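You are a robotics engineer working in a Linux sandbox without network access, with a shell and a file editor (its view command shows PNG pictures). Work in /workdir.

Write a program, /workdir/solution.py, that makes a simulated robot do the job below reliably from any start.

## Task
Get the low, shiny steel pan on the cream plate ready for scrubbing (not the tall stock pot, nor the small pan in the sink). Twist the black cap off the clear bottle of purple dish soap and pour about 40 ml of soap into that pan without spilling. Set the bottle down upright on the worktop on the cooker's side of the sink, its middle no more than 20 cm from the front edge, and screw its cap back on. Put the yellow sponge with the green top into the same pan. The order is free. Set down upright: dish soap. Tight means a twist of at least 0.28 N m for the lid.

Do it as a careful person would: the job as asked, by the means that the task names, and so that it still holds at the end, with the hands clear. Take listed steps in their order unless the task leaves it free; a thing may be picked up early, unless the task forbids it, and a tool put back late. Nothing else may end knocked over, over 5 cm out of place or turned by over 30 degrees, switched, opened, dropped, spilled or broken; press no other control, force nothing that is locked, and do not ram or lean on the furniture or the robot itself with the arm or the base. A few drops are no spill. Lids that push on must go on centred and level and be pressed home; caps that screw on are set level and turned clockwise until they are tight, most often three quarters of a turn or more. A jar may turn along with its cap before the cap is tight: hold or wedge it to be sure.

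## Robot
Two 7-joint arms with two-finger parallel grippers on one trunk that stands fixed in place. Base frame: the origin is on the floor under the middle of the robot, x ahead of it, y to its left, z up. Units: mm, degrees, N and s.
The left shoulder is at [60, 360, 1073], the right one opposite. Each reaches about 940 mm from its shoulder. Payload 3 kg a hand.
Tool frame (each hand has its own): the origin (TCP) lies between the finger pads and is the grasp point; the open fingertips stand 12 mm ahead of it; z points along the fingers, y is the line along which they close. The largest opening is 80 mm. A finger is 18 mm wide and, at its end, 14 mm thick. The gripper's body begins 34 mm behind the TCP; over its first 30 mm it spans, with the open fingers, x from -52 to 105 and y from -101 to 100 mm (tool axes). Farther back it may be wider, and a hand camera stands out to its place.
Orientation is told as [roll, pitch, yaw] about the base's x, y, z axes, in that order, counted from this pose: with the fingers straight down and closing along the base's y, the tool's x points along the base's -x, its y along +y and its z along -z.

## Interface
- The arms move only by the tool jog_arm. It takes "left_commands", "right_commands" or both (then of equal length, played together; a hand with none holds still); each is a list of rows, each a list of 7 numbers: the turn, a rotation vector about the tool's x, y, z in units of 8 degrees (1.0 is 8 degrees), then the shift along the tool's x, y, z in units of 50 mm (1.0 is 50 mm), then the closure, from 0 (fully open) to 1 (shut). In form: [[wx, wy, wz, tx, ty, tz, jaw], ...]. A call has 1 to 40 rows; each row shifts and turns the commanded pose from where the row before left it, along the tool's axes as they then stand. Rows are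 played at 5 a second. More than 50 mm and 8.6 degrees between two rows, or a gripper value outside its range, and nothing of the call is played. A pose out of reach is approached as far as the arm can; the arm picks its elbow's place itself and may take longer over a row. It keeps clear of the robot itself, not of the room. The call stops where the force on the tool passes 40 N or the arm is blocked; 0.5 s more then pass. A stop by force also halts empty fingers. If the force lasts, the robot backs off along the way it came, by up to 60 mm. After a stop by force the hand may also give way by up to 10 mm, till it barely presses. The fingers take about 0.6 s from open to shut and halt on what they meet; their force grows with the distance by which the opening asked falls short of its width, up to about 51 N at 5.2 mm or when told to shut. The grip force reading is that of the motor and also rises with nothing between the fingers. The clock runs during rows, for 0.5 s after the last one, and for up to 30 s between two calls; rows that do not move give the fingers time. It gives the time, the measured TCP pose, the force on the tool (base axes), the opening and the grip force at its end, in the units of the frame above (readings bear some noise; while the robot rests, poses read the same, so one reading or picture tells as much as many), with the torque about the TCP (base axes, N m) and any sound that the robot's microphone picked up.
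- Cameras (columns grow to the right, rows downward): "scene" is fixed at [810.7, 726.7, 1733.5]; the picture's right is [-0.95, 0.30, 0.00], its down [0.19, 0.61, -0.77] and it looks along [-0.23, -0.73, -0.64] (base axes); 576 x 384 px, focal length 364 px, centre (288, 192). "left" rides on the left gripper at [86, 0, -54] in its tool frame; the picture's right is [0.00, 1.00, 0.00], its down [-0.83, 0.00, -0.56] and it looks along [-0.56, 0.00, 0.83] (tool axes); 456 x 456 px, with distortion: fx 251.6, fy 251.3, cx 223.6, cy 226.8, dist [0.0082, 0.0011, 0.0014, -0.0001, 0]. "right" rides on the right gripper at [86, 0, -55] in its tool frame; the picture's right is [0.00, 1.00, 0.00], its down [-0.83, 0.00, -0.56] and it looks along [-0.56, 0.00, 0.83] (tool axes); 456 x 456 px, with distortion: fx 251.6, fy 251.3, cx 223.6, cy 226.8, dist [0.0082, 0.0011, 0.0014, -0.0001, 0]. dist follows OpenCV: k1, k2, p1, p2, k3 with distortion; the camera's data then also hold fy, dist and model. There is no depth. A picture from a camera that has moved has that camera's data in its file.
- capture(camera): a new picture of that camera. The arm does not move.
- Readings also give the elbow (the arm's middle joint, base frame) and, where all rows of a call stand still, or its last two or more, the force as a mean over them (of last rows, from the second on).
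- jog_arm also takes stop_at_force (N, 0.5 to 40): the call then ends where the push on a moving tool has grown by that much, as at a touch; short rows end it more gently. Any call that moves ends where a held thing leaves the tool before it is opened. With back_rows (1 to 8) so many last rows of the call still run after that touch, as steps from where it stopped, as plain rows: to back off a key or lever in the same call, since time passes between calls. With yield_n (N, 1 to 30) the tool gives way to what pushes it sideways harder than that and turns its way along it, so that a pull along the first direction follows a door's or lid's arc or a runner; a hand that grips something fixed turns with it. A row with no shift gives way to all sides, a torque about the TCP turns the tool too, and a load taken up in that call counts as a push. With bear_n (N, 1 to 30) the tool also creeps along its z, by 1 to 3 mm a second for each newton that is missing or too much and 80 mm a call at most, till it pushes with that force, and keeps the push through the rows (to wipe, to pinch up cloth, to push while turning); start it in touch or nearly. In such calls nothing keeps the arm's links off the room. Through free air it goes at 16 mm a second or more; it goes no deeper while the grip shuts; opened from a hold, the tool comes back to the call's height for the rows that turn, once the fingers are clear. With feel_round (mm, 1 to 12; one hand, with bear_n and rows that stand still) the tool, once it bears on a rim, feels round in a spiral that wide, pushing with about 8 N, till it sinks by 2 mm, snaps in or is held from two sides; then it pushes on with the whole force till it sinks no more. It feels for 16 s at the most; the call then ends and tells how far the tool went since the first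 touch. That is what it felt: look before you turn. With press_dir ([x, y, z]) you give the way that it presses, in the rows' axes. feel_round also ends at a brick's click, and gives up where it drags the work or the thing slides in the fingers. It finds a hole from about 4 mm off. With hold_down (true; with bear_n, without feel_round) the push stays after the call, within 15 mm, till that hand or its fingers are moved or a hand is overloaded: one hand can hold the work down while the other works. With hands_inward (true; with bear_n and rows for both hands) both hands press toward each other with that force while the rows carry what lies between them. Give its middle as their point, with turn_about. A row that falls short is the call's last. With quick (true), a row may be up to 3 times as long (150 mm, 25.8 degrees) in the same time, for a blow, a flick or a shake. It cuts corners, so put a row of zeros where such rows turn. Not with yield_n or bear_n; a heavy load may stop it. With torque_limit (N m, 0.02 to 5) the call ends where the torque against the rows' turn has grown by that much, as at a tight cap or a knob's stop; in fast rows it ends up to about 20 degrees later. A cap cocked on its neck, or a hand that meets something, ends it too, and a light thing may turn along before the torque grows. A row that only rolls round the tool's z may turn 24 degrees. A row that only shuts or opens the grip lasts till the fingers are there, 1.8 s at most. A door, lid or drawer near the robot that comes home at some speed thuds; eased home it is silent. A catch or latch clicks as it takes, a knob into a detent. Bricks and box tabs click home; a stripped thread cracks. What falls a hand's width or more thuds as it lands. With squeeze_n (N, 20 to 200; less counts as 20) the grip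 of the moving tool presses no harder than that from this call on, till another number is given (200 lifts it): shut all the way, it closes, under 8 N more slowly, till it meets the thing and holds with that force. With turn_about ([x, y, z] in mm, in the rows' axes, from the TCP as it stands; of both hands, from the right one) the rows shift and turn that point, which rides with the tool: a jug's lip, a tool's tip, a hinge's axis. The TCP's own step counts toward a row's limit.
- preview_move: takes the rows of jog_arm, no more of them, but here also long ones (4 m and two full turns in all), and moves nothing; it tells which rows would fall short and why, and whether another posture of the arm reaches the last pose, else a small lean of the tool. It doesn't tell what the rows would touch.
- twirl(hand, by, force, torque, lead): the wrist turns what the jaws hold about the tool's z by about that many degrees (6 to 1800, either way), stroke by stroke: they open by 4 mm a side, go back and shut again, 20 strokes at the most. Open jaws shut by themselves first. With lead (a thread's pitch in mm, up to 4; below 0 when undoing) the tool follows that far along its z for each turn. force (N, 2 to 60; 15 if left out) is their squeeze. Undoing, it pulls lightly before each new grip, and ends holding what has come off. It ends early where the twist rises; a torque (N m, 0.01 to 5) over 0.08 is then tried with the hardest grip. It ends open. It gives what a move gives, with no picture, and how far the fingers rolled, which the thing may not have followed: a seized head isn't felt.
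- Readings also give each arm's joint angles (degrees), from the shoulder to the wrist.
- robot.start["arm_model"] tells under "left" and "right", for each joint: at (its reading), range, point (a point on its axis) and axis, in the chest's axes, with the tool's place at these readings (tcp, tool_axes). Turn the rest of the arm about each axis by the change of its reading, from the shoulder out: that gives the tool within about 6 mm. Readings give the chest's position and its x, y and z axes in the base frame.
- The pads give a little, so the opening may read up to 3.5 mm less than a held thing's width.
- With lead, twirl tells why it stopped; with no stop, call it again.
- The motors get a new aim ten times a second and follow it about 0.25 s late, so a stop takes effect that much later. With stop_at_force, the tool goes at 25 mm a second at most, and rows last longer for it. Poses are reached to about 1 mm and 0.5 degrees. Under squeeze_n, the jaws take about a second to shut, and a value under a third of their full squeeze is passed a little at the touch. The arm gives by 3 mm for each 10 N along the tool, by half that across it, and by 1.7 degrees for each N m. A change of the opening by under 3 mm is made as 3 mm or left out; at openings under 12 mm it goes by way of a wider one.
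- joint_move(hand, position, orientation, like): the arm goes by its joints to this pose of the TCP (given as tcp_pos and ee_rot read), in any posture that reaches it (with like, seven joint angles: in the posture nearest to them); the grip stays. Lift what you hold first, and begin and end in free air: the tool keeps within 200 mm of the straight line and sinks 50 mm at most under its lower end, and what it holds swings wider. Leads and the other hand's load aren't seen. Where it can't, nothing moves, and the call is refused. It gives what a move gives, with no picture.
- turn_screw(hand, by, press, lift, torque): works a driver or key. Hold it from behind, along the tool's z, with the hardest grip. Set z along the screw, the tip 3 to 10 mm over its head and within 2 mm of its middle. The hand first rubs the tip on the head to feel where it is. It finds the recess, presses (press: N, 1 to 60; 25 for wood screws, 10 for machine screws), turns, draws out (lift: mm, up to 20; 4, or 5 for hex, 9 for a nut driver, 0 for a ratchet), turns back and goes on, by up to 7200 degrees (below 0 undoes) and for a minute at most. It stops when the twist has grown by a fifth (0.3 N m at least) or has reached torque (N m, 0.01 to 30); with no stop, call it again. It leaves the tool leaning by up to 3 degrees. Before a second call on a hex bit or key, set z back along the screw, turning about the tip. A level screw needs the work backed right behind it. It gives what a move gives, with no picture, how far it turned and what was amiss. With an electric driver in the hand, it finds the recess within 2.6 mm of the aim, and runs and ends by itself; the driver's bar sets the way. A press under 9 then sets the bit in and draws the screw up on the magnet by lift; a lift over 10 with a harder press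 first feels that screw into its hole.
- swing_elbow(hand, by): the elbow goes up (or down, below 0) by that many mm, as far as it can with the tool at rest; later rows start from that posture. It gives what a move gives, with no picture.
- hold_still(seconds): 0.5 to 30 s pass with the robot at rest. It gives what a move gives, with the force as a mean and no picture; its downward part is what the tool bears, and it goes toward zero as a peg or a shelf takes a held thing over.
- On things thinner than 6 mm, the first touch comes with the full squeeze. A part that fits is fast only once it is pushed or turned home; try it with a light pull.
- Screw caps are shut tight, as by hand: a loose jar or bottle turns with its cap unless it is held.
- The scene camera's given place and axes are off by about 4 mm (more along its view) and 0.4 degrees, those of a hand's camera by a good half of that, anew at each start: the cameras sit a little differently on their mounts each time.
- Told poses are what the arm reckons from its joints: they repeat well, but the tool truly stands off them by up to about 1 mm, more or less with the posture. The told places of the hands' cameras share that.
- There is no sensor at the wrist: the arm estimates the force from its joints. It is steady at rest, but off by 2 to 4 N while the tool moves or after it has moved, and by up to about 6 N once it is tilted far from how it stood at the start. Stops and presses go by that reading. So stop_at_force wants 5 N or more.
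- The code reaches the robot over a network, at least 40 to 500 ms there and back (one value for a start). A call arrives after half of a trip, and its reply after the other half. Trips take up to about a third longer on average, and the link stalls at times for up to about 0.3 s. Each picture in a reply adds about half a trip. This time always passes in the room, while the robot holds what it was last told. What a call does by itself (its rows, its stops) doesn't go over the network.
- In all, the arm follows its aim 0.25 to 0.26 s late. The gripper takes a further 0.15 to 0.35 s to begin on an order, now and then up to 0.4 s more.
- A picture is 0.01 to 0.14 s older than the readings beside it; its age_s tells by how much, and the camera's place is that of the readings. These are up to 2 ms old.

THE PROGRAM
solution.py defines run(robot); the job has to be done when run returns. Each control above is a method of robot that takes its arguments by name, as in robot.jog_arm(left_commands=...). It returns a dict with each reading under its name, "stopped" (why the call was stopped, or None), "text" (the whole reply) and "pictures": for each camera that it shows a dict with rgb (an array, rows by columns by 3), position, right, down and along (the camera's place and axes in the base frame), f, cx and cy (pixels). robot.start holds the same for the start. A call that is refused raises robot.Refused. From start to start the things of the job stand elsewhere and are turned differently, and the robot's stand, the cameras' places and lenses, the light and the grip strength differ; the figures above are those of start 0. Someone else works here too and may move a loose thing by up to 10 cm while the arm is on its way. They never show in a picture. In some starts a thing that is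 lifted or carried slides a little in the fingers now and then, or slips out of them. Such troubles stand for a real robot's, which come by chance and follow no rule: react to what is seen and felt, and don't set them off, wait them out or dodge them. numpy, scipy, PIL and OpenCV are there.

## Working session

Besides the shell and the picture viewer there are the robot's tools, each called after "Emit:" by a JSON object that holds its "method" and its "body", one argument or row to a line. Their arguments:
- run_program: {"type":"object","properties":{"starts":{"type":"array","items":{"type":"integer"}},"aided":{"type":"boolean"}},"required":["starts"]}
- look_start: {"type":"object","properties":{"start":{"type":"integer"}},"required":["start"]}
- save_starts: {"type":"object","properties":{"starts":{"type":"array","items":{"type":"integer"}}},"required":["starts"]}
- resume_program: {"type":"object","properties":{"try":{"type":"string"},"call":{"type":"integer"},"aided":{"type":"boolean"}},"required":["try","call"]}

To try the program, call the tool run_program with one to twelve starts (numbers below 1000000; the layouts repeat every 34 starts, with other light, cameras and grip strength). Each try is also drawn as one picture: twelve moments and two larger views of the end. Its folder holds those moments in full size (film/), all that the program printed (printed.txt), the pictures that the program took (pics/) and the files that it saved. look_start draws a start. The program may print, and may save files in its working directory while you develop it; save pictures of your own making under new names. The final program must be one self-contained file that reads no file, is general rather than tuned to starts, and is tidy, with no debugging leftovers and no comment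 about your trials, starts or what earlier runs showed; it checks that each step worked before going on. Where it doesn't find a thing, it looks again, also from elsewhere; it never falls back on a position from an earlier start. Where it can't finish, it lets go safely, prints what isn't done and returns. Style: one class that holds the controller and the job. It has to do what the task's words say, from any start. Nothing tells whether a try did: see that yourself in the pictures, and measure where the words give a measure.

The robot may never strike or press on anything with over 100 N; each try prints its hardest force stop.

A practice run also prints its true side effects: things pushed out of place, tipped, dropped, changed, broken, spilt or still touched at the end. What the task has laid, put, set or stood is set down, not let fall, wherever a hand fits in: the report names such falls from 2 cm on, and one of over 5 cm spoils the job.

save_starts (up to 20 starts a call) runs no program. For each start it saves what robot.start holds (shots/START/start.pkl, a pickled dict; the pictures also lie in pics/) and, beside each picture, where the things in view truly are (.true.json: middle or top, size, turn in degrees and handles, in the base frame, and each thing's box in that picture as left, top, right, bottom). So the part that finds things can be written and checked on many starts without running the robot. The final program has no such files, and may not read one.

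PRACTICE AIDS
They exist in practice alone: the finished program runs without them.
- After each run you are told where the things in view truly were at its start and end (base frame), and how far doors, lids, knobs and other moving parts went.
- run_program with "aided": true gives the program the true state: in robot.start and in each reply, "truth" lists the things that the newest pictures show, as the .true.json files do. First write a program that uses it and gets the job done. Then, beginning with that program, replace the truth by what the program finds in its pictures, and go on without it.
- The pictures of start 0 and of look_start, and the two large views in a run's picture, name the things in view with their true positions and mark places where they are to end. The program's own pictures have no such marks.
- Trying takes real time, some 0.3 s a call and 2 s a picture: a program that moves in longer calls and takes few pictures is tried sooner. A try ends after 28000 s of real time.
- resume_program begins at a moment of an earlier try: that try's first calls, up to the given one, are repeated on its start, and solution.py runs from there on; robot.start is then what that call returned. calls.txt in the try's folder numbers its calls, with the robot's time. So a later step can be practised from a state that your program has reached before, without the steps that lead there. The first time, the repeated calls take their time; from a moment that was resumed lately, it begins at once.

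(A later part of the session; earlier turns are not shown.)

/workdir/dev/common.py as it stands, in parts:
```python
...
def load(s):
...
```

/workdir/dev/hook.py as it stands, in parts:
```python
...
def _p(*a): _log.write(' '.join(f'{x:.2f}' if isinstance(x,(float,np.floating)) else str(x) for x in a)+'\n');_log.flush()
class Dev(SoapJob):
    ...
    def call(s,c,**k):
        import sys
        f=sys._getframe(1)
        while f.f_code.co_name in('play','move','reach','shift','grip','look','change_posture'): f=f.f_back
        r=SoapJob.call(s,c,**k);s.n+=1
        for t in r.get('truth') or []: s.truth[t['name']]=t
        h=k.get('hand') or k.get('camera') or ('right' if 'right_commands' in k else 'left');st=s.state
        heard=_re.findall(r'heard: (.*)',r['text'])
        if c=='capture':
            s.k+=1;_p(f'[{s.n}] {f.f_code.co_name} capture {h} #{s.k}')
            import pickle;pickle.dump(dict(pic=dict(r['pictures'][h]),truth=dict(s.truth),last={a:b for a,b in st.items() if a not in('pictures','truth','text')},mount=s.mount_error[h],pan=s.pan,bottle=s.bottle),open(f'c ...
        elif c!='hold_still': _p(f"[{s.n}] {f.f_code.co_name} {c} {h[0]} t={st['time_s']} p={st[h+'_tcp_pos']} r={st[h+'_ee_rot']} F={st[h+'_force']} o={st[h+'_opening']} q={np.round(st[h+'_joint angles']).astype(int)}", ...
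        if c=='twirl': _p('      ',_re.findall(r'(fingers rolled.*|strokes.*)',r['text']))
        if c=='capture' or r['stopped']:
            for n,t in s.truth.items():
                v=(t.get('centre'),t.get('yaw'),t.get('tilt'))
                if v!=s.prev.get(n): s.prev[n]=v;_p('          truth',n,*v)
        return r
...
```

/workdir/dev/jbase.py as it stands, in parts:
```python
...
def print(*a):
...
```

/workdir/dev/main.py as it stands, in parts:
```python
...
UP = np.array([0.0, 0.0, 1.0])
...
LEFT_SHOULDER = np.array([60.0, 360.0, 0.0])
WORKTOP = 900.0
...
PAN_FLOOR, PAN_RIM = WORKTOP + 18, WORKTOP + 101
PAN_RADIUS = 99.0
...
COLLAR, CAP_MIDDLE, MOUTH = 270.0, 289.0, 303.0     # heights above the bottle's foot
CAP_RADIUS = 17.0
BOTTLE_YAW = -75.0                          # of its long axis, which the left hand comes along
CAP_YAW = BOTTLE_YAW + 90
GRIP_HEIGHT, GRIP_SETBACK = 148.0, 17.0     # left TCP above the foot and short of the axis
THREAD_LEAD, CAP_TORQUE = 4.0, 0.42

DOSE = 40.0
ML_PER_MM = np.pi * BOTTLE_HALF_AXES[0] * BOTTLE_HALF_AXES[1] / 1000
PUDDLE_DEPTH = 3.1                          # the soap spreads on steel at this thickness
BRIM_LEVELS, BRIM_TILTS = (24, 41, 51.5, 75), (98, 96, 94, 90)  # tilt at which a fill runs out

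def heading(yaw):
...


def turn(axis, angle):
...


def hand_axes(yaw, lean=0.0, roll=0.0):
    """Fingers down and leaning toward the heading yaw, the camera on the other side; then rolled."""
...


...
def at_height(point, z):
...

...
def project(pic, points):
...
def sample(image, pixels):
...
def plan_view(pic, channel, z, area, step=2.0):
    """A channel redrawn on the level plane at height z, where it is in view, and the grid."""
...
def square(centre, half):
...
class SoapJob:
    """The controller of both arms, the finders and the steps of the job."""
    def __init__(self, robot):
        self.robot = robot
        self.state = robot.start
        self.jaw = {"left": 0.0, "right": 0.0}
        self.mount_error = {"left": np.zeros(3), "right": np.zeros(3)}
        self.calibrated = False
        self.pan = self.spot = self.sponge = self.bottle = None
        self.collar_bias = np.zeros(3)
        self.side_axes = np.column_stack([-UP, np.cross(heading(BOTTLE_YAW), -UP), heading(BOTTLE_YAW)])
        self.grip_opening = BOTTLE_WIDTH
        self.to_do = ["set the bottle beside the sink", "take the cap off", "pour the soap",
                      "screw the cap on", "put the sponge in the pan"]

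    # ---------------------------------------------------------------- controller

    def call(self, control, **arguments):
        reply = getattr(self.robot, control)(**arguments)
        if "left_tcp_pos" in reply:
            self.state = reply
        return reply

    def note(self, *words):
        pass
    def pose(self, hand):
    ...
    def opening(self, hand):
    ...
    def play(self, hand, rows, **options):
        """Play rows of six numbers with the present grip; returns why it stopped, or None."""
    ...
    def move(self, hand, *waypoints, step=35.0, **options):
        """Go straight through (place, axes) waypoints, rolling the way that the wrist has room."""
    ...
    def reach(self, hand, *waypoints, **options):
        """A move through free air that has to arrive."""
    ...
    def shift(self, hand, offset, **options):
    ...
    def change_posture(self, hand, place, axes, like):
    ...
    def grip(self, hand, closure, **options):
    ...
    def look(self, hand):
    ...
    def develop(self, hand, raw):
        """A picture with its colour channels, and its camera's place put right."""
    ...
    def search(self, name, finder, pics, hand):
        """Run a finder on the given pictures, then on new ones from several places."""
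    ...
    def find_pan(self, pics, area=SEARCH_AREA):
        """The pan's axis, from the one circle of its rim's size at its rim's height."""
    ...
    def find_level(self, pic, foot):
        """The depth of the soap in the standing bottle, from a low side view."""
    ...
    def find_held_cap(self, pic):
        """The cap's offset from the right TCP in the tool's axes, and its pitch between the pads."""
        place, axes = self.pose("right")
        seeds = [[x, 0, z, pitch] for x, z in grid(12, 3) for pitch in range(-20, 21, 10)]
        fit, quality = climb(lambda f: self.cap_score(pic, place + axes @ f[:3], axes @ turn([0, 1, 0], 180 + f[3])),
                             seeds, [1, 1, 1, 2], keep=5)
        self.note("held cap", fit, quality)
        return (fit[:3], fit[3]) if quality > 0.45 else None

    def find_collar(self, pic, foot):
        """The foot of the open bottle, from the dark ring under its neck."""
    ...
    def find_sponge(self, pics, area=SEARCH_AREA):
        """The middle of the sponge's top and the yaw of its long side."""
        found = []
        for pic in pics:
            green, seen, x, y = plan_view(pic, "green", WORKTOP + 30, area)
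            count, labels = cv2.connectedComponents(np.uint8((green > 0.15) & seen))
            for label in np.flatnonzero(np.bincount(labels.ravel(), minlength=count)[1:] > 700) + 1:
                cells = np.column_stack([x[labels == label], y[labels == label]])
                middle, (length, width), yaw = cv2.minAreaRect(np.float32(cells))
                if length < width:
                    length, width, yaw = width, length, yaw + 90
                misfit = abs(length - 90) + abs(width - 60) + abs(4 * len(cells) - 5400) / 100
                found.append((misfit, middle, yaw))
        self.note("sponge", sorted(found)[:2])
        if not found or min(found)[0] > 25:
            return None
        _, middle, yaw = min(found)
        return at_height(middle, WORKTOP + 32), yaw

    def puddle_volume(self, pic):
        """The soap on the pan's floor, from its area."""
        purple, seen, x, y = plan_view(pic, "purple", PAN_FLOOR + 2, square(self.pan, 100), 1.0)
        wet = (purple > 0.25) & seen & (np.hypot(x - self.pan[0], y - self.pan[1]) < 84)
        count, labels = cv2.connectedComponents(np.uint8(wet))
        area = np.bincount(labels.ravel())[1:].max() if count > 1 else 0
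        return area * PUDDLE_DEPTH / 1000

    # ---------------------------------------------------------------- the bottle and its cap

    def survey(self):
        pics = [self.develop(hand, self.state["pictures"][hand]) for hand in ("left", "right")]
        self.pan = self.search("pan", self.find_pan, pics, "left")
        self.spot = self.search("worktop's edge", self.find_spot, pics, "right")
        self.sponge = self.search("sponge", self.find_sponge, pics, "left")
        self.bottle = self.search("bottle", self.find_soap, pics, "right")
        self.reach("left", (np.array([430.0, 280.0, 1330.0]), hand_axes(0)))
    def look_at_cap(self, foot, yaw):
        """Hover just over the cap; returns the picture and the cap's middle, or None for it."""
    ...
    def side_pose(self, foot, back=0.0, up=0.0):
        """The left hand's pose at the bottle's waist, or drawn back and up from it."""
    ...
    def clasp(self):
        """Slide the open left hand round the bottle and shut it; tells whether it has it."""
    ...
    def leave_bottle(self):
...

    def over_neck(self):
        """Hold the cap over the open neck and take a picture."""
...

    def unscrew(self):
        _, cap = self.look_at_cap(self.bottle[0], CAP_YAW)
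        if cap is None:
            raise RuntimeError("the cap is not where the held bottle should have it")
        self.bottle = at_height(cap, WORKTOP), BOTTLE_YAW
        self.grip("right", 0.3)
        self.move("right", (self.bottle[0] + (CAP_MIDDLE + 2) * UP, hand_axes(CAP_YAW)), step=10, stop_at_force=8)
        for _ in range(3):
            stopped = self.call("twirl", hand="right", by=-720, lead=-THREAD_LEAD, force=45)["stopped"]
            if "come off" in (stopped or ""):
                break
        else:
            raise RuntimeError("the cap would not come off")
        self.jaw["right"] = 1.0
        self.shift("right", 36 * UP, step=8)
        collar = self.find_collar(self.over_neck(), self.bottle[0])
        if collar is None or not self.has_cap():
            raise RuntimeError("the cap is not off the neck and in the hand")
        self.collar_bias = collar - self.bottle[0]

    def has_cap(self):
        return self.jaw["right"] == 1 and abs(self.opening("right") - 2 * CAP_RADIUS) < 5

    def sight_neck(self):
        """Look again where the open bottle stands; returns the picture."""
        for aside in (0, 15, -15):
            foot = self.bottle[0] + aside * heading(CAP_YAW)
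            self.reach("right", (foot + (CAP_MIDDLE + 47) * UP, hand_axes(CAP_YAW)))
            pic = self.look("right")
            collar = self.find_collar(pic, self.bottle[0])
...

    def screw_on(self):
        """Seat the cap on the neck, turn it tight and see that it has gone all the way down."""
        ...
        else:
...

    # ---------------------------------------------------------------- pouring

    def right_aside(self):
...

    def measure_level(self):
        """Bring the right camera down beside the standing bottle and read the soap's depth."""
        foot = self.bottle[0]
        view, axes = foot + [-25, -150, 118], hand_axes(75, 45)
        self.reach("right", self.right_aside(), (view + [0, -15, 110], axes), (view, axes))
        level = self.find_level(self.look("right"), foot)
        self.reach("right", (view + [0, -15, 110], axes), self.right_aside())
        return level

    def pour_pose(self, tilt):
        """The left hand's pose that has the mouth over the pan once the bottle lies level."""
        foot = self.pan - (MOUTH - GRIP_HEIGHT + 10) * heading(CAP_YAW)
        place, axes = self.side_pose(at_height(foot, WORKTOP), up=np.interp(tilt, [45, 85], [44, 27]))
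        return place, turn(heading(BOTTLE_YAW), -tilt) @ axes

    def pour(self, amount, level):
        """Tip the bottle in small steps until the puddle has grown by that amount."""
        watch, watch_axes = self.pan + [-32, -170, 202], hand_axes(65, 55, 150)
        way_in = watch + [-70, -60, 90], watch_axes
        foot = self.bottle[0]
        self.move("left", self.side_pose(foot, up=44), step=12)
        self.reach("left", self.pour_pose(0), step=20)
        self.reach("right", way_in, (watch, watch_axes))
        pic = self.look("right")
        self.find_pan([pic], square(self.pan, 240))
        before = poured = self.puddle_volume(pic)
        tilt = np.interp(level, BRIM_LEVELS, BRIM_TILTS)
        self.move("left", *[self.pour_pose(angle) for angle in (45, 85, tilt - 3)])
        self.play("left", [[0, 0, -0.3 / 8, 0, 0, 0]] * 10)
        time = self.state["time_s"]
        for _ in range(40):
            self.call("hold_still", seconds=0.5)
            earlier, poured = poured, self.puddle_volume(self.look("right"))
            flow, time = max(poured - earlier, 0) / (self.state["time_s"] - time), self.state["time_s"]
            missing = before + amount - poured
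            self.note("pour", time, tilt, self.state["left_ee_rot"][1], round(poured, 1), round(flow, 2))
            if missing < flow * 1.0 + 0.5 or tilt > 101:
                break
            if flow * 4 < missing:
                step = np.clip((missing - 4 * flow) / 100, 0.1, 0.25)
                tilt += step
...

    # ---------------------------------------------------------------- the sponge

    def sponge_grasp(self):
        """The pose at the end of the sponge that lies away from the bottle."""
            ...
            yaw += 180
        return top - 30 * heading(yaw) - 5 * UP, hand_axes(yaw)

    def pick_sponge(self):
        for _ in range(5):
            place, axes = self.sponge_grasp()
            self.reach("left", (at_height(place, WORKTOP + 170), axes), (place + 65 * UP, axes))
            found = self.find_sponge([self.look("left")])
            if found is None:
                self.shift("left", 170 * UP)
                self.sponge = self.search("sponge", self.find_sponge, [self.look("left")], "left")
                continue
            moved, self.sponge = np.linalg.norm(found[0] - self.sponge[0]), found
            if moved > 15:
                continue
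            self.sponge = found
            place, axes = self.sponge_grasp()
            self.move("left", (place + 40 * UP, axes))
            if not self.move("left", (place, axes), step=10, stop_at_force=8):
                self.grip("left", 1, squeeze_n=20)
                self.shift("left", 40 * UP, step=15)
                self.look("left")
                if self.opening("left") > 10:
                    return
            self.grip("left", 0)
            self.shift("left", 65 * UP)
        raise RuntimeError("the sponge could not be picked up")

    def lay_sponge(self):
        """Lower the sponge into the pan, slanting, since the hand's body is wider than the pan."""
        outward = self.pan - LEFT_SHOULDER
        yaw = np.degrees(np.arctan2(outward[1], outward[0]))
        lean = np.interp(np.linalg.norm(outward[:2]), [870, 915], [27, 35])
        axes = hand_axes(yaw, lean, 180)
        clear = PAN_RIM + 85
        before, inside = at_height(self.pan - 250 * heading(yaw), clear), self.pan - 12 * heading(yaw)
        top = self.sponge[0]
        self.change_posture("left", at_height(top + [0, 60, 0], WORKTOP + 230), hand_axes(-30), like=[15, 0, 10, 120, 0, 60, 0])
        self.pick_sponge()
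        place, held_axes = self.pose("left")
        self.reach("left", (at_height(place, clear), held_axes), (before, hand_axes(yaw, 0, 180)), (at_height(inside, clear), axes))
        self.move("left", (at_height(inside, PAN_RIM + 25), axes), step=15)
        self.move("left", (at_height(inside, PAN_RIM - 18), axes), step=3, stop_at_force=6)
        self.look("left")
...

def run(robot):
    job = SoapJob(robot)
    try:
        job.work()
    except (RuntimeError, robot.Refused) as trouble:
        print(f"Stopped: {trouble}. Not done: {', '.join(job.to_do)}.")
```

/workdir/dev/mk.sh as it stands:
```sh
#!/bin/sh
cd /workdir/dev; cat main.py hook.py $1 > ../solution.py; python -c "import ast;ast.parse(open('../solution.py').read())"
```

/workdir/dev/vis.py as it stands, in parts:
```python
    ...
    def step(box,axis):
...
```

View /workdir/dev/m1.png

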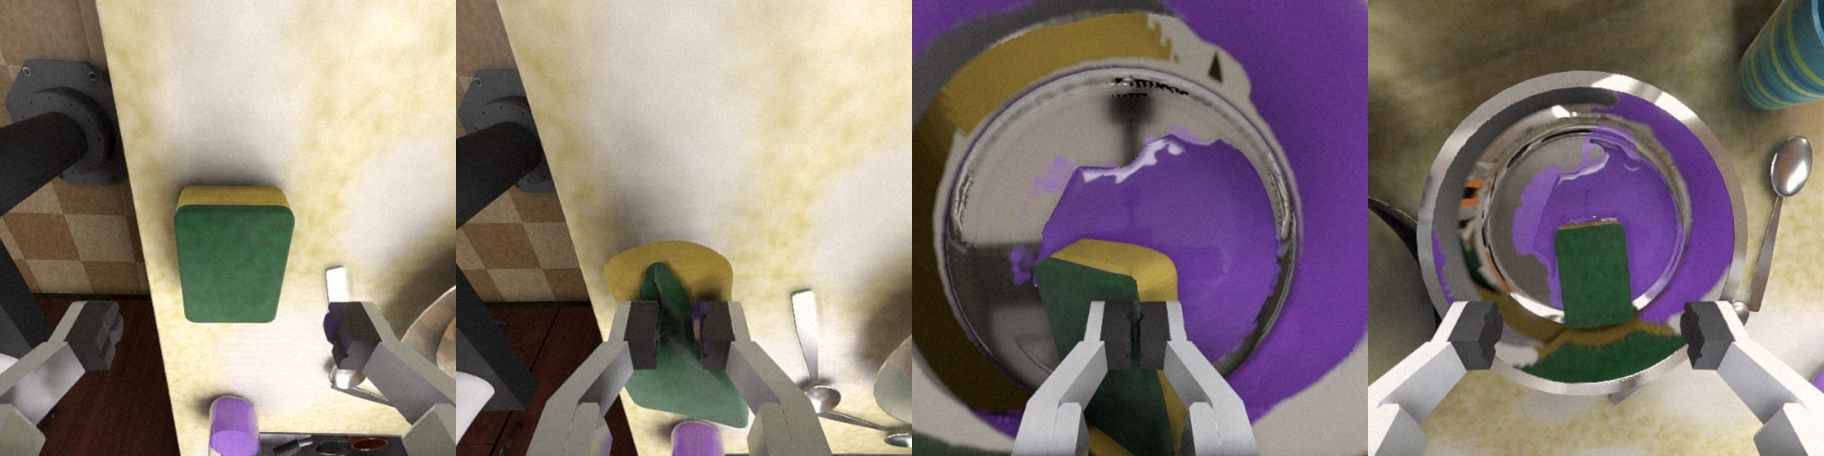

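```bash
cd /workdir/dev; cp main.py main_v1.py; python - <<'E'
s=open('main.py').read()
def rep(a,b,new):
    global s
    i=s.index(a);j=s.index(b,i) if b else len(s)
    s=s[:i]+new+s[j:]
def sub(a,b):
    global s
    assert s.count(a)==1,a
    s=s.replace(a,b)
sub('''        self.collar_bias = np.zeros(3)
''','''        self.collar_bias = self.held_cap_bias = self.shut_cap_height = 0.0
''')
rep('        self.to_do = ["set the','\n    # ------','')
sub('min(found)[0] > 25','min(found)[0] > 32')
rep('    def puddle_volume','    # ---------------------------------------------------------------- the bottle and','''    def sponge_in_pan(self, pic):
        green, seen, x, y = plan_view(pic, "green", PAN_FLOOR + 30, square(self.pan, 100), 1.0)
        yellow = plan_view(pic, "yellow", PAN_FLOOR + 30, square(self.pan, 100), 1.0)[0]
        inside = seen & (np.hypot(x - self.pan[0], y - self.pan[1]) < PAN_RADIUS - 8)
        self.note("in pan", (inside & (green > 0.15)).sum(), (inside & (yellow > 0.5)).sum())
        return (inside & ((green > 0.15) | (yellow > 0.5))).sum() > 2000

    def puddle_volume(self, pic):
        """The soap on the pan's floor, from its area."""
        purple, seen, x, y = plan_view(pic, "purple", PAN_FLOOR + 2, square(self.pan, 100), 1.0)
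        radius = np.hypot(x - self.pan[0], y - self.pan[1])
        dry, core = np.percentile(purple[radius < 84], 10), np.percentile(purple[radius < 65], 95)
        wet = (purple > dry + max(0.18, 0.58 * (core - dry))) & seen & (radius < 86)
        count, labels = cv2.connectedComponents(np.uint8(wet))
        area = np.bincount(labels.ravel())[1:].max() if count > 1 else 0
        return area * PUDDLE_DEPTH / 1000

''')
rep('    def over_neck','    def has_cap','''    def unscrew(self):
        """Twist the cap off, and learn how the neck and the cap look when both are where they belong."""
        _, cap = self.look_at_cap(self.bottle[0], CAP_YAW)
        if cap is None:
            raise RuntimeError("the cap is not where the held bottle should have it")
        foot, self.shut_cap_height = at_height(cap, WORKTOP), cap[2]
        self.bottle = foot, BOTTLE_YAW
        self.grip("right", 0.3)
        self.move("right", (foot + CAP_GRIP * UP, hand_axes(CAP_YAW)), step=10, stop_at_force=8)
        if not self.twirl(-1, "come off", force=45):
            raise RuntimeError("the cap would not come off")
        self.jaw["right"] = 1.0
        self.shift("right", 36 * UP, step=8)
        self.reach("right", (foot + (CAP_GRIP + 45) * UP, hand_axes(CAP_YAW)))
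        pic = self.look("right")
        collar, held = self.find_collar(pic, foot), self.find_held_cap(pic)
        if collar is None or held is None or not self.has_cap():
            raise RuntimeError("the cap is not off the neck and in the hand")
        self.collar_bias, self.held_cap_bias = collar - foot, held

    def twirl(self, sense, ending, **options):
        """Turn the cap, clockwise for sense 1, until the reply tells of that ending."""
        for _ in range(3):
            reply = self.call("twirl", hand="right", by=720 * sense, lead=THREAD_LEAD * sense, **options)
            if ending in (reply["stopped"] or ""):
                return True
        return False

''')
sub('''(foot + (CAP_MIDDLE + 47) * UP, hand_axes(CAP_YAW)))
            pic''','''(foot + (CAP_GRIP + 45) * UP, hand_axes(CAP_YAW)))
            pic''')
sub('''        return (fit[:3], fit[3]) if quality > 0.45 else None''','''        return fit - self.held_cap_bias if quality > 0.45 else None''')
sub('''"""The cap's offset from the right TCP in the tool's axes, and its pitch between the pads."""''','''"""How the cap has shifted in the right hand, along the tool's axes, and its pitch between the pads."""''')
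sub('CAP_RADIUS = 17.0\n','CAP_RADIUS = 17.0\nCAP_GRIP = CAP_MIDDLE + 2                   # right TCP above the foot, holding the shut cap\n')
rep('    def screw_on','    # ---------------------------------------------------------------- pouring','''    def seat_cap(self):
        """Lower the cap over the neck until it rests on the thread."""
        for _ in range(4):
            held = self.find_held_cap(self.sight_neck())
            if held is None or not self.has_cap():
                raise RuntimeError("the cap is no longer in the hand")
            along, _, deep, pitch = held
            axes = hand_axes(CAP_YAW) @ turn([0, 1, 0], -pitch * (abs(pitch) > 3))
            shut = self.bottle[0] + CAP_GRIP * UP - axes @ [along, 0, deep]
            self.move("right", (shut + 38 * UP, axes))
            self.move("right", (shut - 3 * UP, axes), step=3, stop_at_force=6)
            self.note("proud", self.pose("right")[0][2] - shut[2])
            if self.pose("right")[0][2] < shut[2] + 13:
                return
            self.move("right", (shut + 45 * UP, axes), step=10)
        raise RuntimeError("the cap would not go onto the neck")

    def screw_on(self):
        """Turn the cap tight and see that it is as far down as it was; if not, begin anew."""
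        for retry in range(3):
            if retry:
                self.collar_bias = self.held_cap_bias = 0.0
                self.unscrew()
            self.seat_cap()
            tight = self.twirl(1, "twist", force=30, torque=CAP_TORQUE)
            self.grip("right", 0)
            self.shift("right", 42 * UP, step=15)
            _, cap = self.look_at_cap(self.bottle[0], CAP_YAW)
            if tight and cap is not None and cap[2] < self.shut_cap_height + 1.8:
                return
        raise RuntimeError("the cap would not go tight")

    def let_go(self):
        """Draw both hands away from the bottle; a cap still in the hand is laid on the worktop."""
        foot = self.bottle[0]
        if np.linalg.norm(self.pose("left")[0] - self.side_pose(foot)[0]) < 100:
            self.leave_bottle()
        place, axes = self.pose("right")
        if self.has_cap() and place[2] > WORKTOP + CAP_GRIP + 25:
            beside = self.spot + [-40, 190, 0]
            self.reach("right", (at_height(place, WORKTOP + 390), axes), (beside + 390 * UP, hand_axes(90)))
            self.move("right", (beside + 60 * UP, hand_axes(90)))
            self.move("right", (beside + 15 * UP, hand_axes(90)), step=4, stop_at_force=6)
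        self.grip("right", 0)
        place, axes = self.pose("right")
        self.reach("right", (at_height(place, WORKTOP + 390), axes), (foot + [-100, -170, 430], hand_axes(CAP_YAW)))

''')
sub('''        foot, self.shut_cap_height = at_height(cap, WORKTOP), cap[2]
''','''        foot, self.shut_cap_height = at_height(cap, WORKTOP), self.shut_cap_height or cap[2]
''')
rep('    def measure_level','    # ---------------------------------------------------------------- the sponge','''    def measure_level(self):
        """Bring the right camera down beside the standing bottle and read the soap's depth, if it can."""
        foot = self.bottle[0]
        view, axes = foot + [-25, -150, 118], hand_axes(75, 45)
        self.reach("right", self.right_aside(), (view + [0, -15, 110], axes), (view, axes))
        level = self.find_level(self.look("right"), foot)
        if level is None:
            self.reach("right", (view + [-25, 0, 10], axes))
            level = self.find_level(self.look("right"), foot)
        self.reach("right", (view + [0, -15, 110], axes), self.right_aside())
        return level

    def pour_pose(self, tilt):
        """The left hand's pose that has the mouth over the pan once the bottle lies level."""
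        foot = self.pan - (MOUTH - GRIP_HEIGHT - 3) * heading(CAP_YAW) - 12 * heading(BOTTLE_YAW)
        place, axes = self.side_pose(at_height(foot, WORKTOP), up=np.interp(tilt, [45, 85], [50, 27]))
        return place, turn(heading(BOTTLE_YAW), -tilt) @ axes

    def watch_poses(self):
        """The right hand's way in to where its camera looks down into the pan."""
        watch, axes = self.pan + [-32, -170, 202], hand_axes(65, 55, 150)
        return (watch + [-70, -60, 90], axes), (watch, axes)

    def bottle_slid(self):
        """The oval bottle is narrower wherever else the jaws get to on it."""
        return abs(self.opening("left") - self.grip_opening) > 1.0

    def watch_pan(self):
        """Bring the lifted bottle and the right camera to the pan, as it stands now; returns the picture."""
        for _ in range(3):
            self.reach("left", self.pour_pose(0), step=20)
            self.reach("right", *self.watch_poses())
            pic = self.look("right")
            pan = self.find_pan([pic], square(self.pan, 240))
            if pan is None or np.linalg.norm(pan - self.pan) < 16:
                break
            self.pan = pan
        return pic

    def dip(self, amount, brim, before):
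        """Dip the level bottle briefly, deeper each time, until the puddle has grown by that amount."""
        poured, depth = 0.0, DIP_REST + 0.8
        self.reach("left", *[self.pour_pose(tilt) for tilt in (45, 85, brim - DIP_REST)])
        while poured < amount - 2 and depth < DIP_REST + 3.2 + amount / 15 and not self.bottle_slid():
            roll = np.array([0, 0, depth / 8, 0, 0, 0])
            self.play("left", [-roll] + [0 * roll] * 3 + [roll])
            self.call("hold_still", seconds=1.5)
            poured = self.puddle_volume(self.look("right")) - before
            self.note("dip", depth - DIP_REST, poured)
            depth += np.clip((amount - poured) / 40, 0.2, 0.7)
        return poured

    def pour(self, amount, level):
        """Lift the bottle, pour and stand it at its spot again; returns what the puddle tells."""
        foot = self.bottle[0]
        try:
            self.move("left", self.side_pose(foot, up=44), step=12)
            if self.bottle_slid():
                return 0.0
            before = self.puddle_volume(self.watch_pan())
            if self.bottle_slid():
                return 0.0
            return self.dip(amount, np.interp(level, BRIM_LEVELS, BRIM_TILTS), before)
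        finally:
            if self.pose("left")[1][2, 0] > -0.95:
                self.move("left", self.pour_pose(80))
                self.call("hold_still", seconds=2)
                self.move("left", self.pour_pose(45), self.pour_pose(0))
            if np.linalg.norm(self.pose("right")[0] - self.right_aside()[0]) > 20:
                self.move("right", self.watch_poses()[0], self.right_aside())
            self.move("left", self.side_pose(foot, up=44), step=20)
            self.move("left", self.side_pose(foot, up=-6), step=3, stop_at_force=10)

    def dose(self):
        """Pour by the puddle, check by the level left in the bottle, and make up what is short."""
        first, poured = self.measure_level(), 0.0
        for _ in range(5):
            poured += self.pour(DOSE - poured, (first or BRIM_LEVELS[-1]) - poured / ML_PER_MM)
            self.grip("left", 0.1)
            self.sight_neck()
            level = self.measure_level()
            if not self.clasp():
                raise RuntimeError("the left hand could not take the bottle again")
            self.note("PUDDLE", poured)
            if first and level:
                poured = (first - level) * ML_PER_MM
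            self.note("POURED", poured)
            if poured > DOSE - 6:
                print(f"Poured {poured:.0f} ml.")
                return
        raise RuntimeError(f"only {poured:.0f} ml came out")

''')
sub('BRIM_LEVELS, BRIM','DIP_REST = 5.5                              # between dips the bottle rests so far short of running out\nBRIM_LEVELS, BRIM')
sub('return top - 30 * heading(yaw) - 5 * UP','return top - 30 * heading(yaw) - 9 * UP')
rep('    def pick_sponge',None,'''    def pick_sponge(self):
        """Look at the sponge from close by, pinch it lightly and lift it."""
        for _ in range(6):
            place, axes = self.sponge_grasp()
            self.reach("left", (at_height(place, WORKTOP + 170), axes), (place + 69 * UP, axes))
            expected, self.sponge = self.sponge, self.find_sponge([self.look("left")])
            if self.sponge is None:
                self.shift("left", 170 * UP)
                self.sponge = self.search("sponge", self.find_sponge, [self.look("left")], "left")
            elif np.linalg.norm(self.sponge[0] - expected[0]) < 15:
                place, axes = self.sponge_grasp()
                self.move("left", (place + 40 * UP, axes))
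                if not self.move("left", (place, axes), step=10, stop_at_force=8):
                    self.grip("left", 1 - SPONGE_PINCH / 80)
                    if not self.shift("left", 70 * UP, step=15) and self.holds_sponge():
                        return
                self.grip("left", 0)
                self.move("left", (place + 69 * UP, axes))
        raise RuntimeError("the sponge could not be picked up")

    def holds_sponge(self):
        """Whether the green top shows close to the camera on both sides of the pads."""
        pic, (place, axes) = self.look("left"), self.pose("left")
        spots = [place + axes @ [x, y, -9] for x in (-30, -15, 0, 10) for y in (-12, 0, 12)]
        self.note("holds", sample(pic["green"], project(pic, spots)))
        return np.mean(sample(pic["green"], project(pic, spots)) > 0.1) > 0.6

    def lower_sponge(self):
        """Lower the sponge into the pan, slanting, since the hand's body is wider than the pan."""
        outward = self.pan - LEFT_SHOULDER
        yaw = np.degrees(np.arctan2(outward[1], outward[0]))
        lean = np.interp(np.linalg.norm(outward[:2]), [870, 915], [27, 35])
        axes, clear = hand_axes(yaw, lean, 180), PAN_RIM + 90
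        before, inside = at_height(self.pan - 250 * heading(yaw), clear), self.pan - 8 * heading(yaw)
        place, held_axes = self.pose("left")
        stopped = self.move("left", (at_height(place, clear), held_axes), (before, hand_axes(yaw, 0, 180)),
                            (at_height(inside, clear), axes))
        if not stopped:
            self.move("left", (at_height(inside, PAN_RIM + 25), axes), step=15)
            self.move("left", (at_height(inside, PAN_RIM - 20), axes), step=3, stop_at_force=6)
            self.look("left")
        self.grip("left", 0.12)
        self.reach("left", (at_height(self.pose("left")[0], clear), axes), (at_height(inside, clear), axes), step=20)
        pic = self.look("left")
        self.reach("left", (before + 120 * UP, axes))
        self.grip("left", 0)
        return self.sponge_in_pan(pic)

    def lay_sponge(self):
        lookout = at_height(self.sponge[0] + [0, 60, 0], WORKTOP + 230)
        self.change_posture("left", lookout, hand_axes(-30), like=[15, 0, 10, 120, 0, 60, 0])
        for _ in range(3):
            self.pick_sponge()
            if self.lower_sponge():
                return
            self.sponge = self.search("sponge", self.find_sponge, [self.look("left")], "left")
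        raise RuntimeError("the sponge did not get into the pan")

    # ---------------------------------------------------------------- the job

    def attempt(self, step, task):
        try:
            step()
        except (RuntimeError, self.robot.Refused) as trouble:
            print(f"Not done: {task} ({trouble}).")
            return False
        return True

    def work(self):
        if not self.attempt(self.survey, "the whole job"):
            return
        if (self.attempt(self.hold_bottle, "placing the bottle and pouring")
                and self.attempt(self.unscrew, "opening the bottle and pouring")):
            self.attempt(self.dose, "pouring the soap")
            self.attempt(self.screw_on, "screwing the cap on")
        if self.attempt(self.let_go, "clearing the hands, and the sponge"):
            self.attempt(self.lay_sponge, "putting the sponge in the pan")


def run(robot):
    SoapJob(robot).work()
''')
sub('\nDOSE = 40.0','SPONGE_PINCH = 42.0                         # the jaws\' opening on the 60 mm wide foam\n\nDOSE = 40.0')
open('main.py','w').write(s)
h=open('hook.py').read()
h=h[:h.index('_Job=')]+'''def run(robot):
    job=Dev(robot)
    try: job.work()
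    except Exception as e:
        _p(_tb.format_exc());print('FAILED',repr(e)[:300])
    print('t',job.state['time_s'],'calls',job.n,'pics',job.k)
'''
h=h.replace("str(r['stopped'])[:80]","str(r['stopped'])[:160]").replace("'change_posture')","'change_posture','twirl')")
open('hook.py','w').write(h)
E
sh mk.sh
cat > lg.sh <<'E'
#!/bin/sh
cut -c1-${2:-230} /workdir/runs/$1/log.txt | sed 's/ F=\[[^]]*\]//; s/jog_arm //; s/ q=\[[^]]*\]//'
E
chmod +x lg.sh
```

```text
Traceback (most recent call last):
  File "<stdin>", line 212, in <module>
  File "<stdin>", line 8, in sub
AssertionError: BRIM_LEVELS, BRIM
```

Emit:
{"method": "run_program", "body": {
  "starts": [34,6,7,9],
  "aided": true
}}

```text
start 34: the program ran to its end; ended at 249 s after 124 calls; force stops 0; side effects: none; picture: runs/013_start34/film.png
truly, at the start (base frame, mm): dish soap bottle middle [580.0, -180.0, 1051.0], turned -90.0 degrees; steel pan middle [795.0, 37.0, 956.0], turned -90.0 degrees; sink bench top [560.0, 80.0, 900.0], turned -90.0 degrees; sponge middle [503.0, 159.0, 916.0]; lid middle [580.0, -180.0, 1189.0], turned -90.0 degrees
truly, at the end (base frame, mm): dish soap bottle middle [539.0, -179.0, 1051.0], turned -74.0 degrees; steel pan middle [795.0, 37.0, 956.0], turned -90.0 degrees; sink bench top [560.0, 80.0, 900.0], turned -90.0 degrees; sponge middle [766.0, 59.0, 931.0]; lid middle [539.0, -179.0, 1190.0], turned 110.0 degrees; spoon middle [625.0, -10.0, 904.0], turned -70.0 degrees; stock pot middle [810.0, 328.0, 1047.0], turned -46.0 degrees; dinner plate middle [793.0, 34.0, 912.0], turned -90.0 degrees; dinner plate middle [795.0, 302.0, 919.0], turned -90.0 degrees; dinner plate middle [795.0, 302.0, 912.0], turned -90.0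 degrees
truly, parts that move: cold tap turns from 0 (shut) to 90 (open) degrees: 0 at the start, 0 to 0 on the way, 0 at the end
Poured 39 ml.
t 248.9 calls 124 pics 34

start 6: the program ran to its end; ended at 162 s after 89 calls; force stops 0; side effects: dish soap is still touched; dish soap/cap is still touched; picture: runs/013_start6/film.png
truly, at the start (base frame, mm): dish soap bottle middle [630.0, -180.0, 1051.0], turned -90.0 degrees; steel pan middle [845.0, 37.0, 956.0], turned -90.0 degrees; sink bench top [610.0, 80.0, 900.0], turned -90.0 degrees; sponge middle [549.0, 187.0, 916.0]; lid middle [630.0, -180.0, 1189.0], turned -90.0 degrees
truly, at the end (base frame, mm): dish soap bottle middle [591.0, -182.0, 1052.0], turned -74.0 degrees; steel pan middle [845.0, 37.0, 956.0], turned -90.0 degrees; sink bench top [610.0, 80.0, 900.0], turned -90.0 degrees; sponge middle [549.0, 187.0, 916.0]; lid middle [593.0, -180.0, 1234.0], turned 108.0 degrees; spoon middle [675.0, -10.0, 904.0], turned -70.0 degrees; spoon middle [778.0, -150.0, 904.0], turned -28.0 degrees; dinner plate middle [843.0, 34.0, 912.0], turned -90.0 degrees; mug middle [941.0, -191.0, 953.0], turned -18.0 degrees; brown jar middle [835.0, -360.0, 815.0], turned -90.0 degrees
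truly, parts that move: cold tap turns from 0 (shut) to 90 (open) degrees: 0 at the start, 0 to 0 on the way, 0 at the end; tap spout turns from -70 (shut) to 70 (open) degrees: 22 at the start, 22 to 22 on the way, 22 at the end; sink window lock turns from 0 (shut) to 90 (open) degrees: 0 at the start, 0 to 0 on the way, 0 at the end
Poured 38 ml.
FAILED RuntimeError('the cap would not go onto the neck') ['screw the cap on', 'put the sponge in the pan']
t 161.8 calls 89 pics 21

start 7: the program ran to its end; ended at 50 s after 41 calls; force stops 0; side effects: none; picture: runs/013_start7/film.png
truly, at the start (base frame, mm): dish soap bottle middle [680.0, -130.0, 1051.0], turned -90.0 degrees; steel pan middle [895.0, 87.0, 956.0], turned -90.0 degrees; sink bench top [660.0, 130.0, 900.0], turned -90.0 degrees; sponge middle [596.0, 76.0, 916.0]; lid middle [680.0, -130.0, 1189.0], turned -90.0 degrees
truly, at the end (base frame, mm): dish soap bottle middle [634.0, -137.0, 1051.0], turned -69.0 degrees; steel pan middle [895.0, 87.0, 956.0], turned -90.0 degrees; sink bench top [660.0, 130.0, 900.0], turned -90.0 degrees; sponge middle [596.0, 76.0, 916.0]; lid middle [634.0, -137.0, 1189.0], turned -69.0 degrees
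FAILED RuntimeError("the bottle's cap could not be made out") ['set the bottle beside the sink', 'take the cap off', 'pour the soap', 'screw the cap on', 'put the sponge in the pan']
t 50.2 calls 41 pics 13

start 9: the program ran to its end; ended at 255 s after 130 calls; force stops 0; side effects: none; picture: runs/013_start9/film.png
truly, at the start (base frame, mm): dish soap bottle middle [680.0, -130.0, 1051.0], turned -90.0 degrees; steel pan middle [895.0, 87.0, 956.0], turned -90.0 degrees; sink bench top [660.0, 130.0, 900.0], turned -90.0 degrees; sponge middle [589.0, 117.0, 916.0]; lid middle [680.0, -130.0, 1189.0], turned -90.0 degrees
truly, at the end (base frame, mm): dish soap bottle middle [636.0, -143.0, 1051.0], turned -73.0 degrees; steel pan middle [895.0, 87.0, 956.0], turned -90.0 degrees; sink bench top [660.0, 130.0, 900.0], turned -90.0 degrees; sponge middle [589.0, 117.0, 916.0]; lid middle [636.0, -143.0, 1190.0], turned -152.0 degrees; spoon middle [725.0, 40.0, 904.0], turned -70.0 degrees; dinner plate middle [893.0, 84.0, 912.0], turned -90.0 degrees; stock pot middle [910.0, 378.0, 1047.0], turned -46.0 degrees; dinner plate middle [895.0, 352.0, 919.0], turned -90.0 degrees; spoon middle [828.0, -100.0, 904.0], turned -28.0 degrees; dinner plate middle [895.0, 352.0, 912.0], turned -90.0 degrees
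truly, parts that move: cold tap turns from 0 (shut) to 90 (open) degrees: 0 at the start, 0 to 0 on the way, 0 at the end; tap spout turns from -70 (shut) to 70 (open) degrees: 22 at the start, 22 to 22 on the way, 22 at the end; sink window lock turns from 0 (shut) to 90 (open) degrees: 0 at the start, 0 to 0 on the way, 0 at the end
Poured 52 ml.
FAILED RuntimeError('the sponge could not be picked up') ['put the sponge in the pan']
t 254.4 calls 130 pics 38
```

```bash
cd /tmp/bash_jobs.$UID; ls -t | head -3; ls $(ls -t | sed -n 2p); grep -l "def seat_cap" -r . 2>/dev/null | head
cd /workdir; dev/lg.sh 013_start7 200 | head -60
```

```text
a5bd827d416e
a5bd827d416e
       pan 892.00 86.00 0.56
       edges 540.00 0.08 -220.00 0.11
       sponge [(8.048994445800782, (593.2489013671875, 77.15450286865234), 103.39249610900879), (15.1933203125, (595.6943969726562, 76.40897369384766), 103.57043361663818)]
       soap [ 679.43 -129.69   93.49   43.47] 0.57
[1] survey l t=2.6 p=[430.1, 279.8, 1330.0] r=[0.0, -0.2, 0.0] o=79.9  
[2] look_at_cap r t=5.4 p=[679.3, -129.6, 1231.3] r=[-0.1, 0.1, 63.4] o=79.9  
[3] look_at_cap capture right #1
          truth dish soap bottle [680.0, -130.0, 1051.0] -90.00 0
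          truth steel pan [895.0, 87.0, 956.0] -90.00 2
          truth sink bench None -90.00 None
          truth sponge [596.0, 76.0, 916.0] None None
          truth lid [680.0, -130.0, 1189.0] -90.00 0
          truth spoon [828.0, -100.0, 904.0] -28.00 0
          truth mug [991.0, -141.0, 953.0] -18.00 0
          truth agate pebble [1105.0, -222.0, 1225.0] -81.00 43
          truth dinner plate [893.0, 84.0, 912.0] -90.00 0
       cap [ 679.57 -129.55 1190.24] 0.56
[4] look_at_cap r t=8.3 p=[679.5, -129.4, 1230.8] r=[-0.1, 0.0, 3.2] o=79.9  
[5] look_at_cap capture right #2
       cap [ 679.88 -129.8  1191.65] 0.66
       mount [ 679.51 -129.95   -0.38    0.13   -1.95] [-0.   0.   0.7  0.  -0.  -0.7]
       soap [ 675.44 -130.03   89.8    50.96] 0.61
[6] place_bottle r t=10.1 p=[679.1, -130.6, 1230.5] r=[0.3, 0.1, 0.3] o=79.9  
[7] place_bottle r t=12.4 p=[679.2, -129.8, 1189.2] r=[0.2, 0.1, -0.1] o=79.9  
[8] place_bottle r t=13.9 p=[679.5, -129.6, 1189.5] r=[-0.2, 0.1, -0.4] o=33.1  
[9] place_bottle r t=15.3 p=[635.0, -134.6, 1203.4] r=[0.2, -0.3, 14.8] o=33.1  
[10] place_bottle r t=16.7 p=[635.7, -135.6, 1189.4] r=[-0.3, -0.1, 15.3] o=33.1  
[11] place_bottle r t=18.1 p=[635.3, -135.5, 1189.2] r=[-0.1, 0.3, 15.3] o=79.2  
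[12] place_bottle r t=19.1 p=[634.7, -135.6, 1231.3] r=[-0.1, 0.3, 15.3] o=79.2  
[13] look_at_cap r t=19.9 p=[636.1, -135.8, 1231.0] r=[-0.3, -0.2, 15.3] o=79.2  
[14] look_at_cap capture right #3
          truth dish soap bottle [635.0, -135.0, 1051.0] -74.00 0
          truth lid [635.0, -135.0, 1189.0] -74.00 0
       cap [ 634.64 -135.3  1189.42] 0.65
       soap [ 635.98 -136.79  100.51   33.64] 0.59
[15] place_bottle r t=21.8 p=[634.8, -135.2, 1231.0] r=[0.2, 0.2, 10.5] o=79.2  
[16] place_bottle r t=24.1 p=[634.8, -135.1, 1188.8] r=[0.1, -0.2, 10.6] o=79.2  
[17] place_bottle r t=25.4 p=[634.8, -135.1, 1188.9] r=[0.1, -0.2, 10.6] o=32.8  
[18] place_bottle r t=26.6 p=[635.1, -134.7, 1203.3] r=[0.2, 0.1, 14.8] o=32.8  
[19] place_bottle r t=28.1 p=[635.2, -135.0, 1189.4] r=[-0.3, 0.2, 15.3] o=32.8  
[20] place_bottle r t=29.5 p=[635.3, -134.9, 1189.7] r=[-0.3, 0.1, 15.3] o=79.6  
[21] place_bottle r t=30.5 p=[634.7, -135.1, 1230.7] r=[-0.3, 0.1, 15.3] o=79.6  
[22] look_at_cap r t=31.3 p=[635.6, -135.0, 1230.6] r=[0.2, 0.0, 15.3] o=79.6  
[23] look_at_cap capture right #4
          truth dish soap bottle [634.0, -137.0, 1051.0] -69.00 0
          truth lid [634.0, -137.0, 1189.0] -69.00 0
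       cap [ 633.9  -137.87 1189.64] 0.66
       soap [ 653.81 -159.67  -11.17   10.  ] 0.23
[24] sight_bottle r t=33.6 p=[635.4, -135.3, 1320.9] r=[0.2, -0.2, 15.3] o=79.6  
[25] sight_bottle capture right #5
       soap [ 628.1  -138.7   110.97   52.61] 0.67
[26] look_at_cap r t=35.5 p=[628.0, -139.4, 1231.6] r=[-0.1, 0.2, 20.5] o=79.6  
[27] look_at_cap capture right #6
       cap [ 634.11 -137.6  1189.05] 0.70
       soap [ 659.4  -149.62   35.67    5.92] 0.23
[28] sight_bottle r t=37.8 p=[627.4, -139.4, 1321.6] r=[-0.1, 0.2, 20.5] o=79.6  
[29] sight_bottle capture right #7
       soap [ 628.22 -139.24  111.33   52.69] 0.65
[30] look_at_cap r t=39.7 p=[628.0, -138.8, 1231.4] r=[0.1, -0.1, 21.6] o=79.6  
[31] look_at_cap capture right #8
```

```bash
cd /workdir/dev; python - <<'E'
import glob,pickle,cv2,numpy as np
fs=sorted(glob.glob('../runs/013_start7/c*.pkl'))
fs=[fs[i] for i in (1,2,3,4)]
cv2.imwrite('m1.png',np.hstack([pickle.load(open(f,'rb'))['pic']['rgb'][...,::-1] for f in fs]))
E
./lg.sh 013_start6 200 | grep -v truth | tail -52 | head -24; ./lg.sh 013_start9 200 | grep -v truth | grep -A12 -m1 pick_sponge
```

```text
[64] sight_neck capture right #16
       collar [ 588.02 -181.96] 0.53
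[65] measure_level r t=135.6 p=[564.3, -330.7, 1017.6] r=[0.1, -45.1, 74.1] o=33.0  
[66] measure_level capture right #17
       level [-0.43 -3.11 35.5 ] 0.60
[67] measure_level r t=139.2 p=[610.5, -342.6, 1239.0] r=[0.0, 0.2, 30.1] o=33.0  
[68] clasp l t=140.0 p=[586.6, -164.0, 1047.8] r=[121.0, -89.8, 164.1] o=71.7  
[69] clasp l t=141.8 p=[586.5, -164.1, 1048.2] r=[123.1, -89.8, 162.0] o=58.1  
       POURED 38.08 42.89
[70] sight_neck r t=143.4 p=[590.4, -181.4, 1235.7] r=[0.0, -0.2, 15.4] o=33.0  
[71] sight_neck capture right #18
       collar [ 588.58 -181.81] 0.61
       held cap [1.36 0.59 0.01 1.89] 0.72
[72] screw_on r t=144.8 p=[593.2, -179.6, 1229.0] r=[-0.3, 0.1, 14.9] o=33.0  
[73] screw_on r t=146.4 p=[593.6, -180.0, 1221.8] r=[-0.3, 0.1, 14.9] o=33.0 !! stopped in row 5 (right hand): the force on the tool changed by as 
       proud 32.79
[74] screw_on r t=147.4 p=[593.4, -180.2, 1235.7] r=[0.4, 0.2, 15.0] o=33.0  
[75] sight_neck r t=148.2 p=[591.9, -180.9, 1235.5] r=[0.1, -0.2, 14.9] o=33.0  
[76] sight_neck capture right #19
       collar [ 588.35 -182.13] 0.64
       held cap [ 1.55  0.38 -0.42  1.72] 0.73
[77] screw_on r t=149.6 p=[593.2, -180.4, 1229.8] r=[-0.3, 0.1, 14.9] o=33.0  
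[78] screw_on r t=151.3 p=[593.5, -180.1, 1222.0] r=[-0.3, 0.1, 14.9] o=33.0 !! stopped in row 5 (right hand): the force on the tool changed by as m
       proud 33.42
[111] pick_sponge l t=235.3 p=[596.5, 139.7, 992.0] r=[0.0, 0.2, -107.3] o=80.0  
[112] pick_sponge capture left #29
       sponge [(25.764354248046875, (587.3914184570312, 115.252685546875), 72.6459732055664)]
[113] pick_sponge l t=237.3 p=[596.7, 140.5, 1162.5] r=[0.0, 0.2, -107.3] o=80.0  
[114] pick_sponge capture left #30
       sponge [(18.634141540527345, (586.93017578125, 116.05052947998047), 72.55281066894531)]
[115] pick_sponge l t=239.5 p=[594.5, 144.0, 991.6] r=[0.0, -0.2, -107.3] o=80.0  
[116] pick_sponge capture left #31
       sponge [(26.402618103027343, (587.6146240234375, 115.27959442138672), 72.47443389892578)]
[117] pick_sponge l t=241.5 p=[595.1, 144.2, 1160.5] r=[0.0, -0.2, -107.3] o=80.0  
[118] pick_sponge capture left #32
       sponge [(19.782979736328123, (587.1387939453125, 115.64411926269531), 72.6459732055664)]
[119] pick_sponge l t=243.9 p=[596.3, 144.1, 992.9] r=[-0.1, 0.2, -107.3] o=80.0  
```

View /workdir/dev/m1.png

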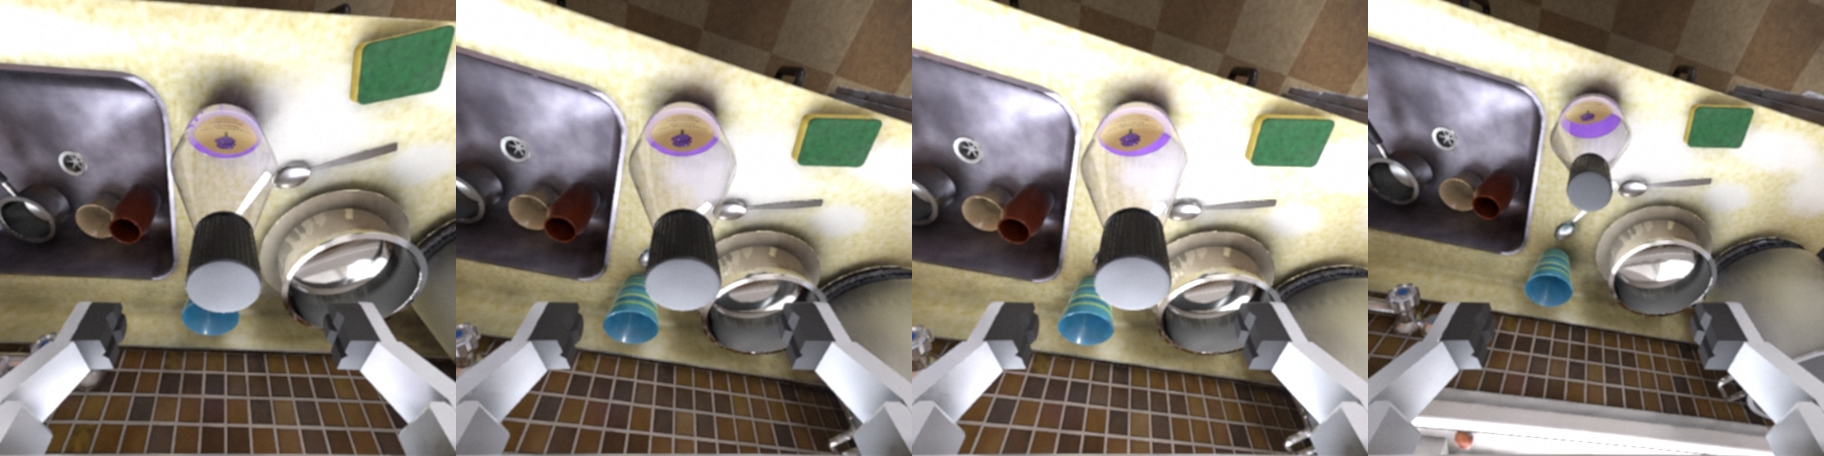

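```bash
cd /workdir/dev; cat > t9.py <<'E'
import glob,pickle,cv2,numpy as np
import main as M
def J(d,hand='right'):
    j=M.SoapJob.__new__(M.SoapJob);j.state=d['last'];j.mount_error={hand:d['mount']};j.pan=d['pan'];j.collar_bias=j.held_cap_bias=0
    return j,j.develop(hand,d['pic'])
if __name__=='__main__':
    ims=[]
    for r in ['010_start1','013_start34','013_start6','013_start7','013_start9']:
        fs=sorted(glob.glob(f'../runs/{r}/c*look_at_cap.pkl'))[:4]
        col=[]
        for f in (fs[0],fs[2],fs[3]):
            d=pickle.load(open(f,'rb'));j,p=J(d)
            a=cv2.resize(p['rgb'][85:195,145:305,::-1],None,fx=2,fy=2,interpolation=cv2.INTER_CUBIC)
            col.append(a)
        ims.append(np.vstack(col))
    cv2.imwrite('m1.png',np.hstack(ims))
E
python t9.py
```

```text
(no output)
```

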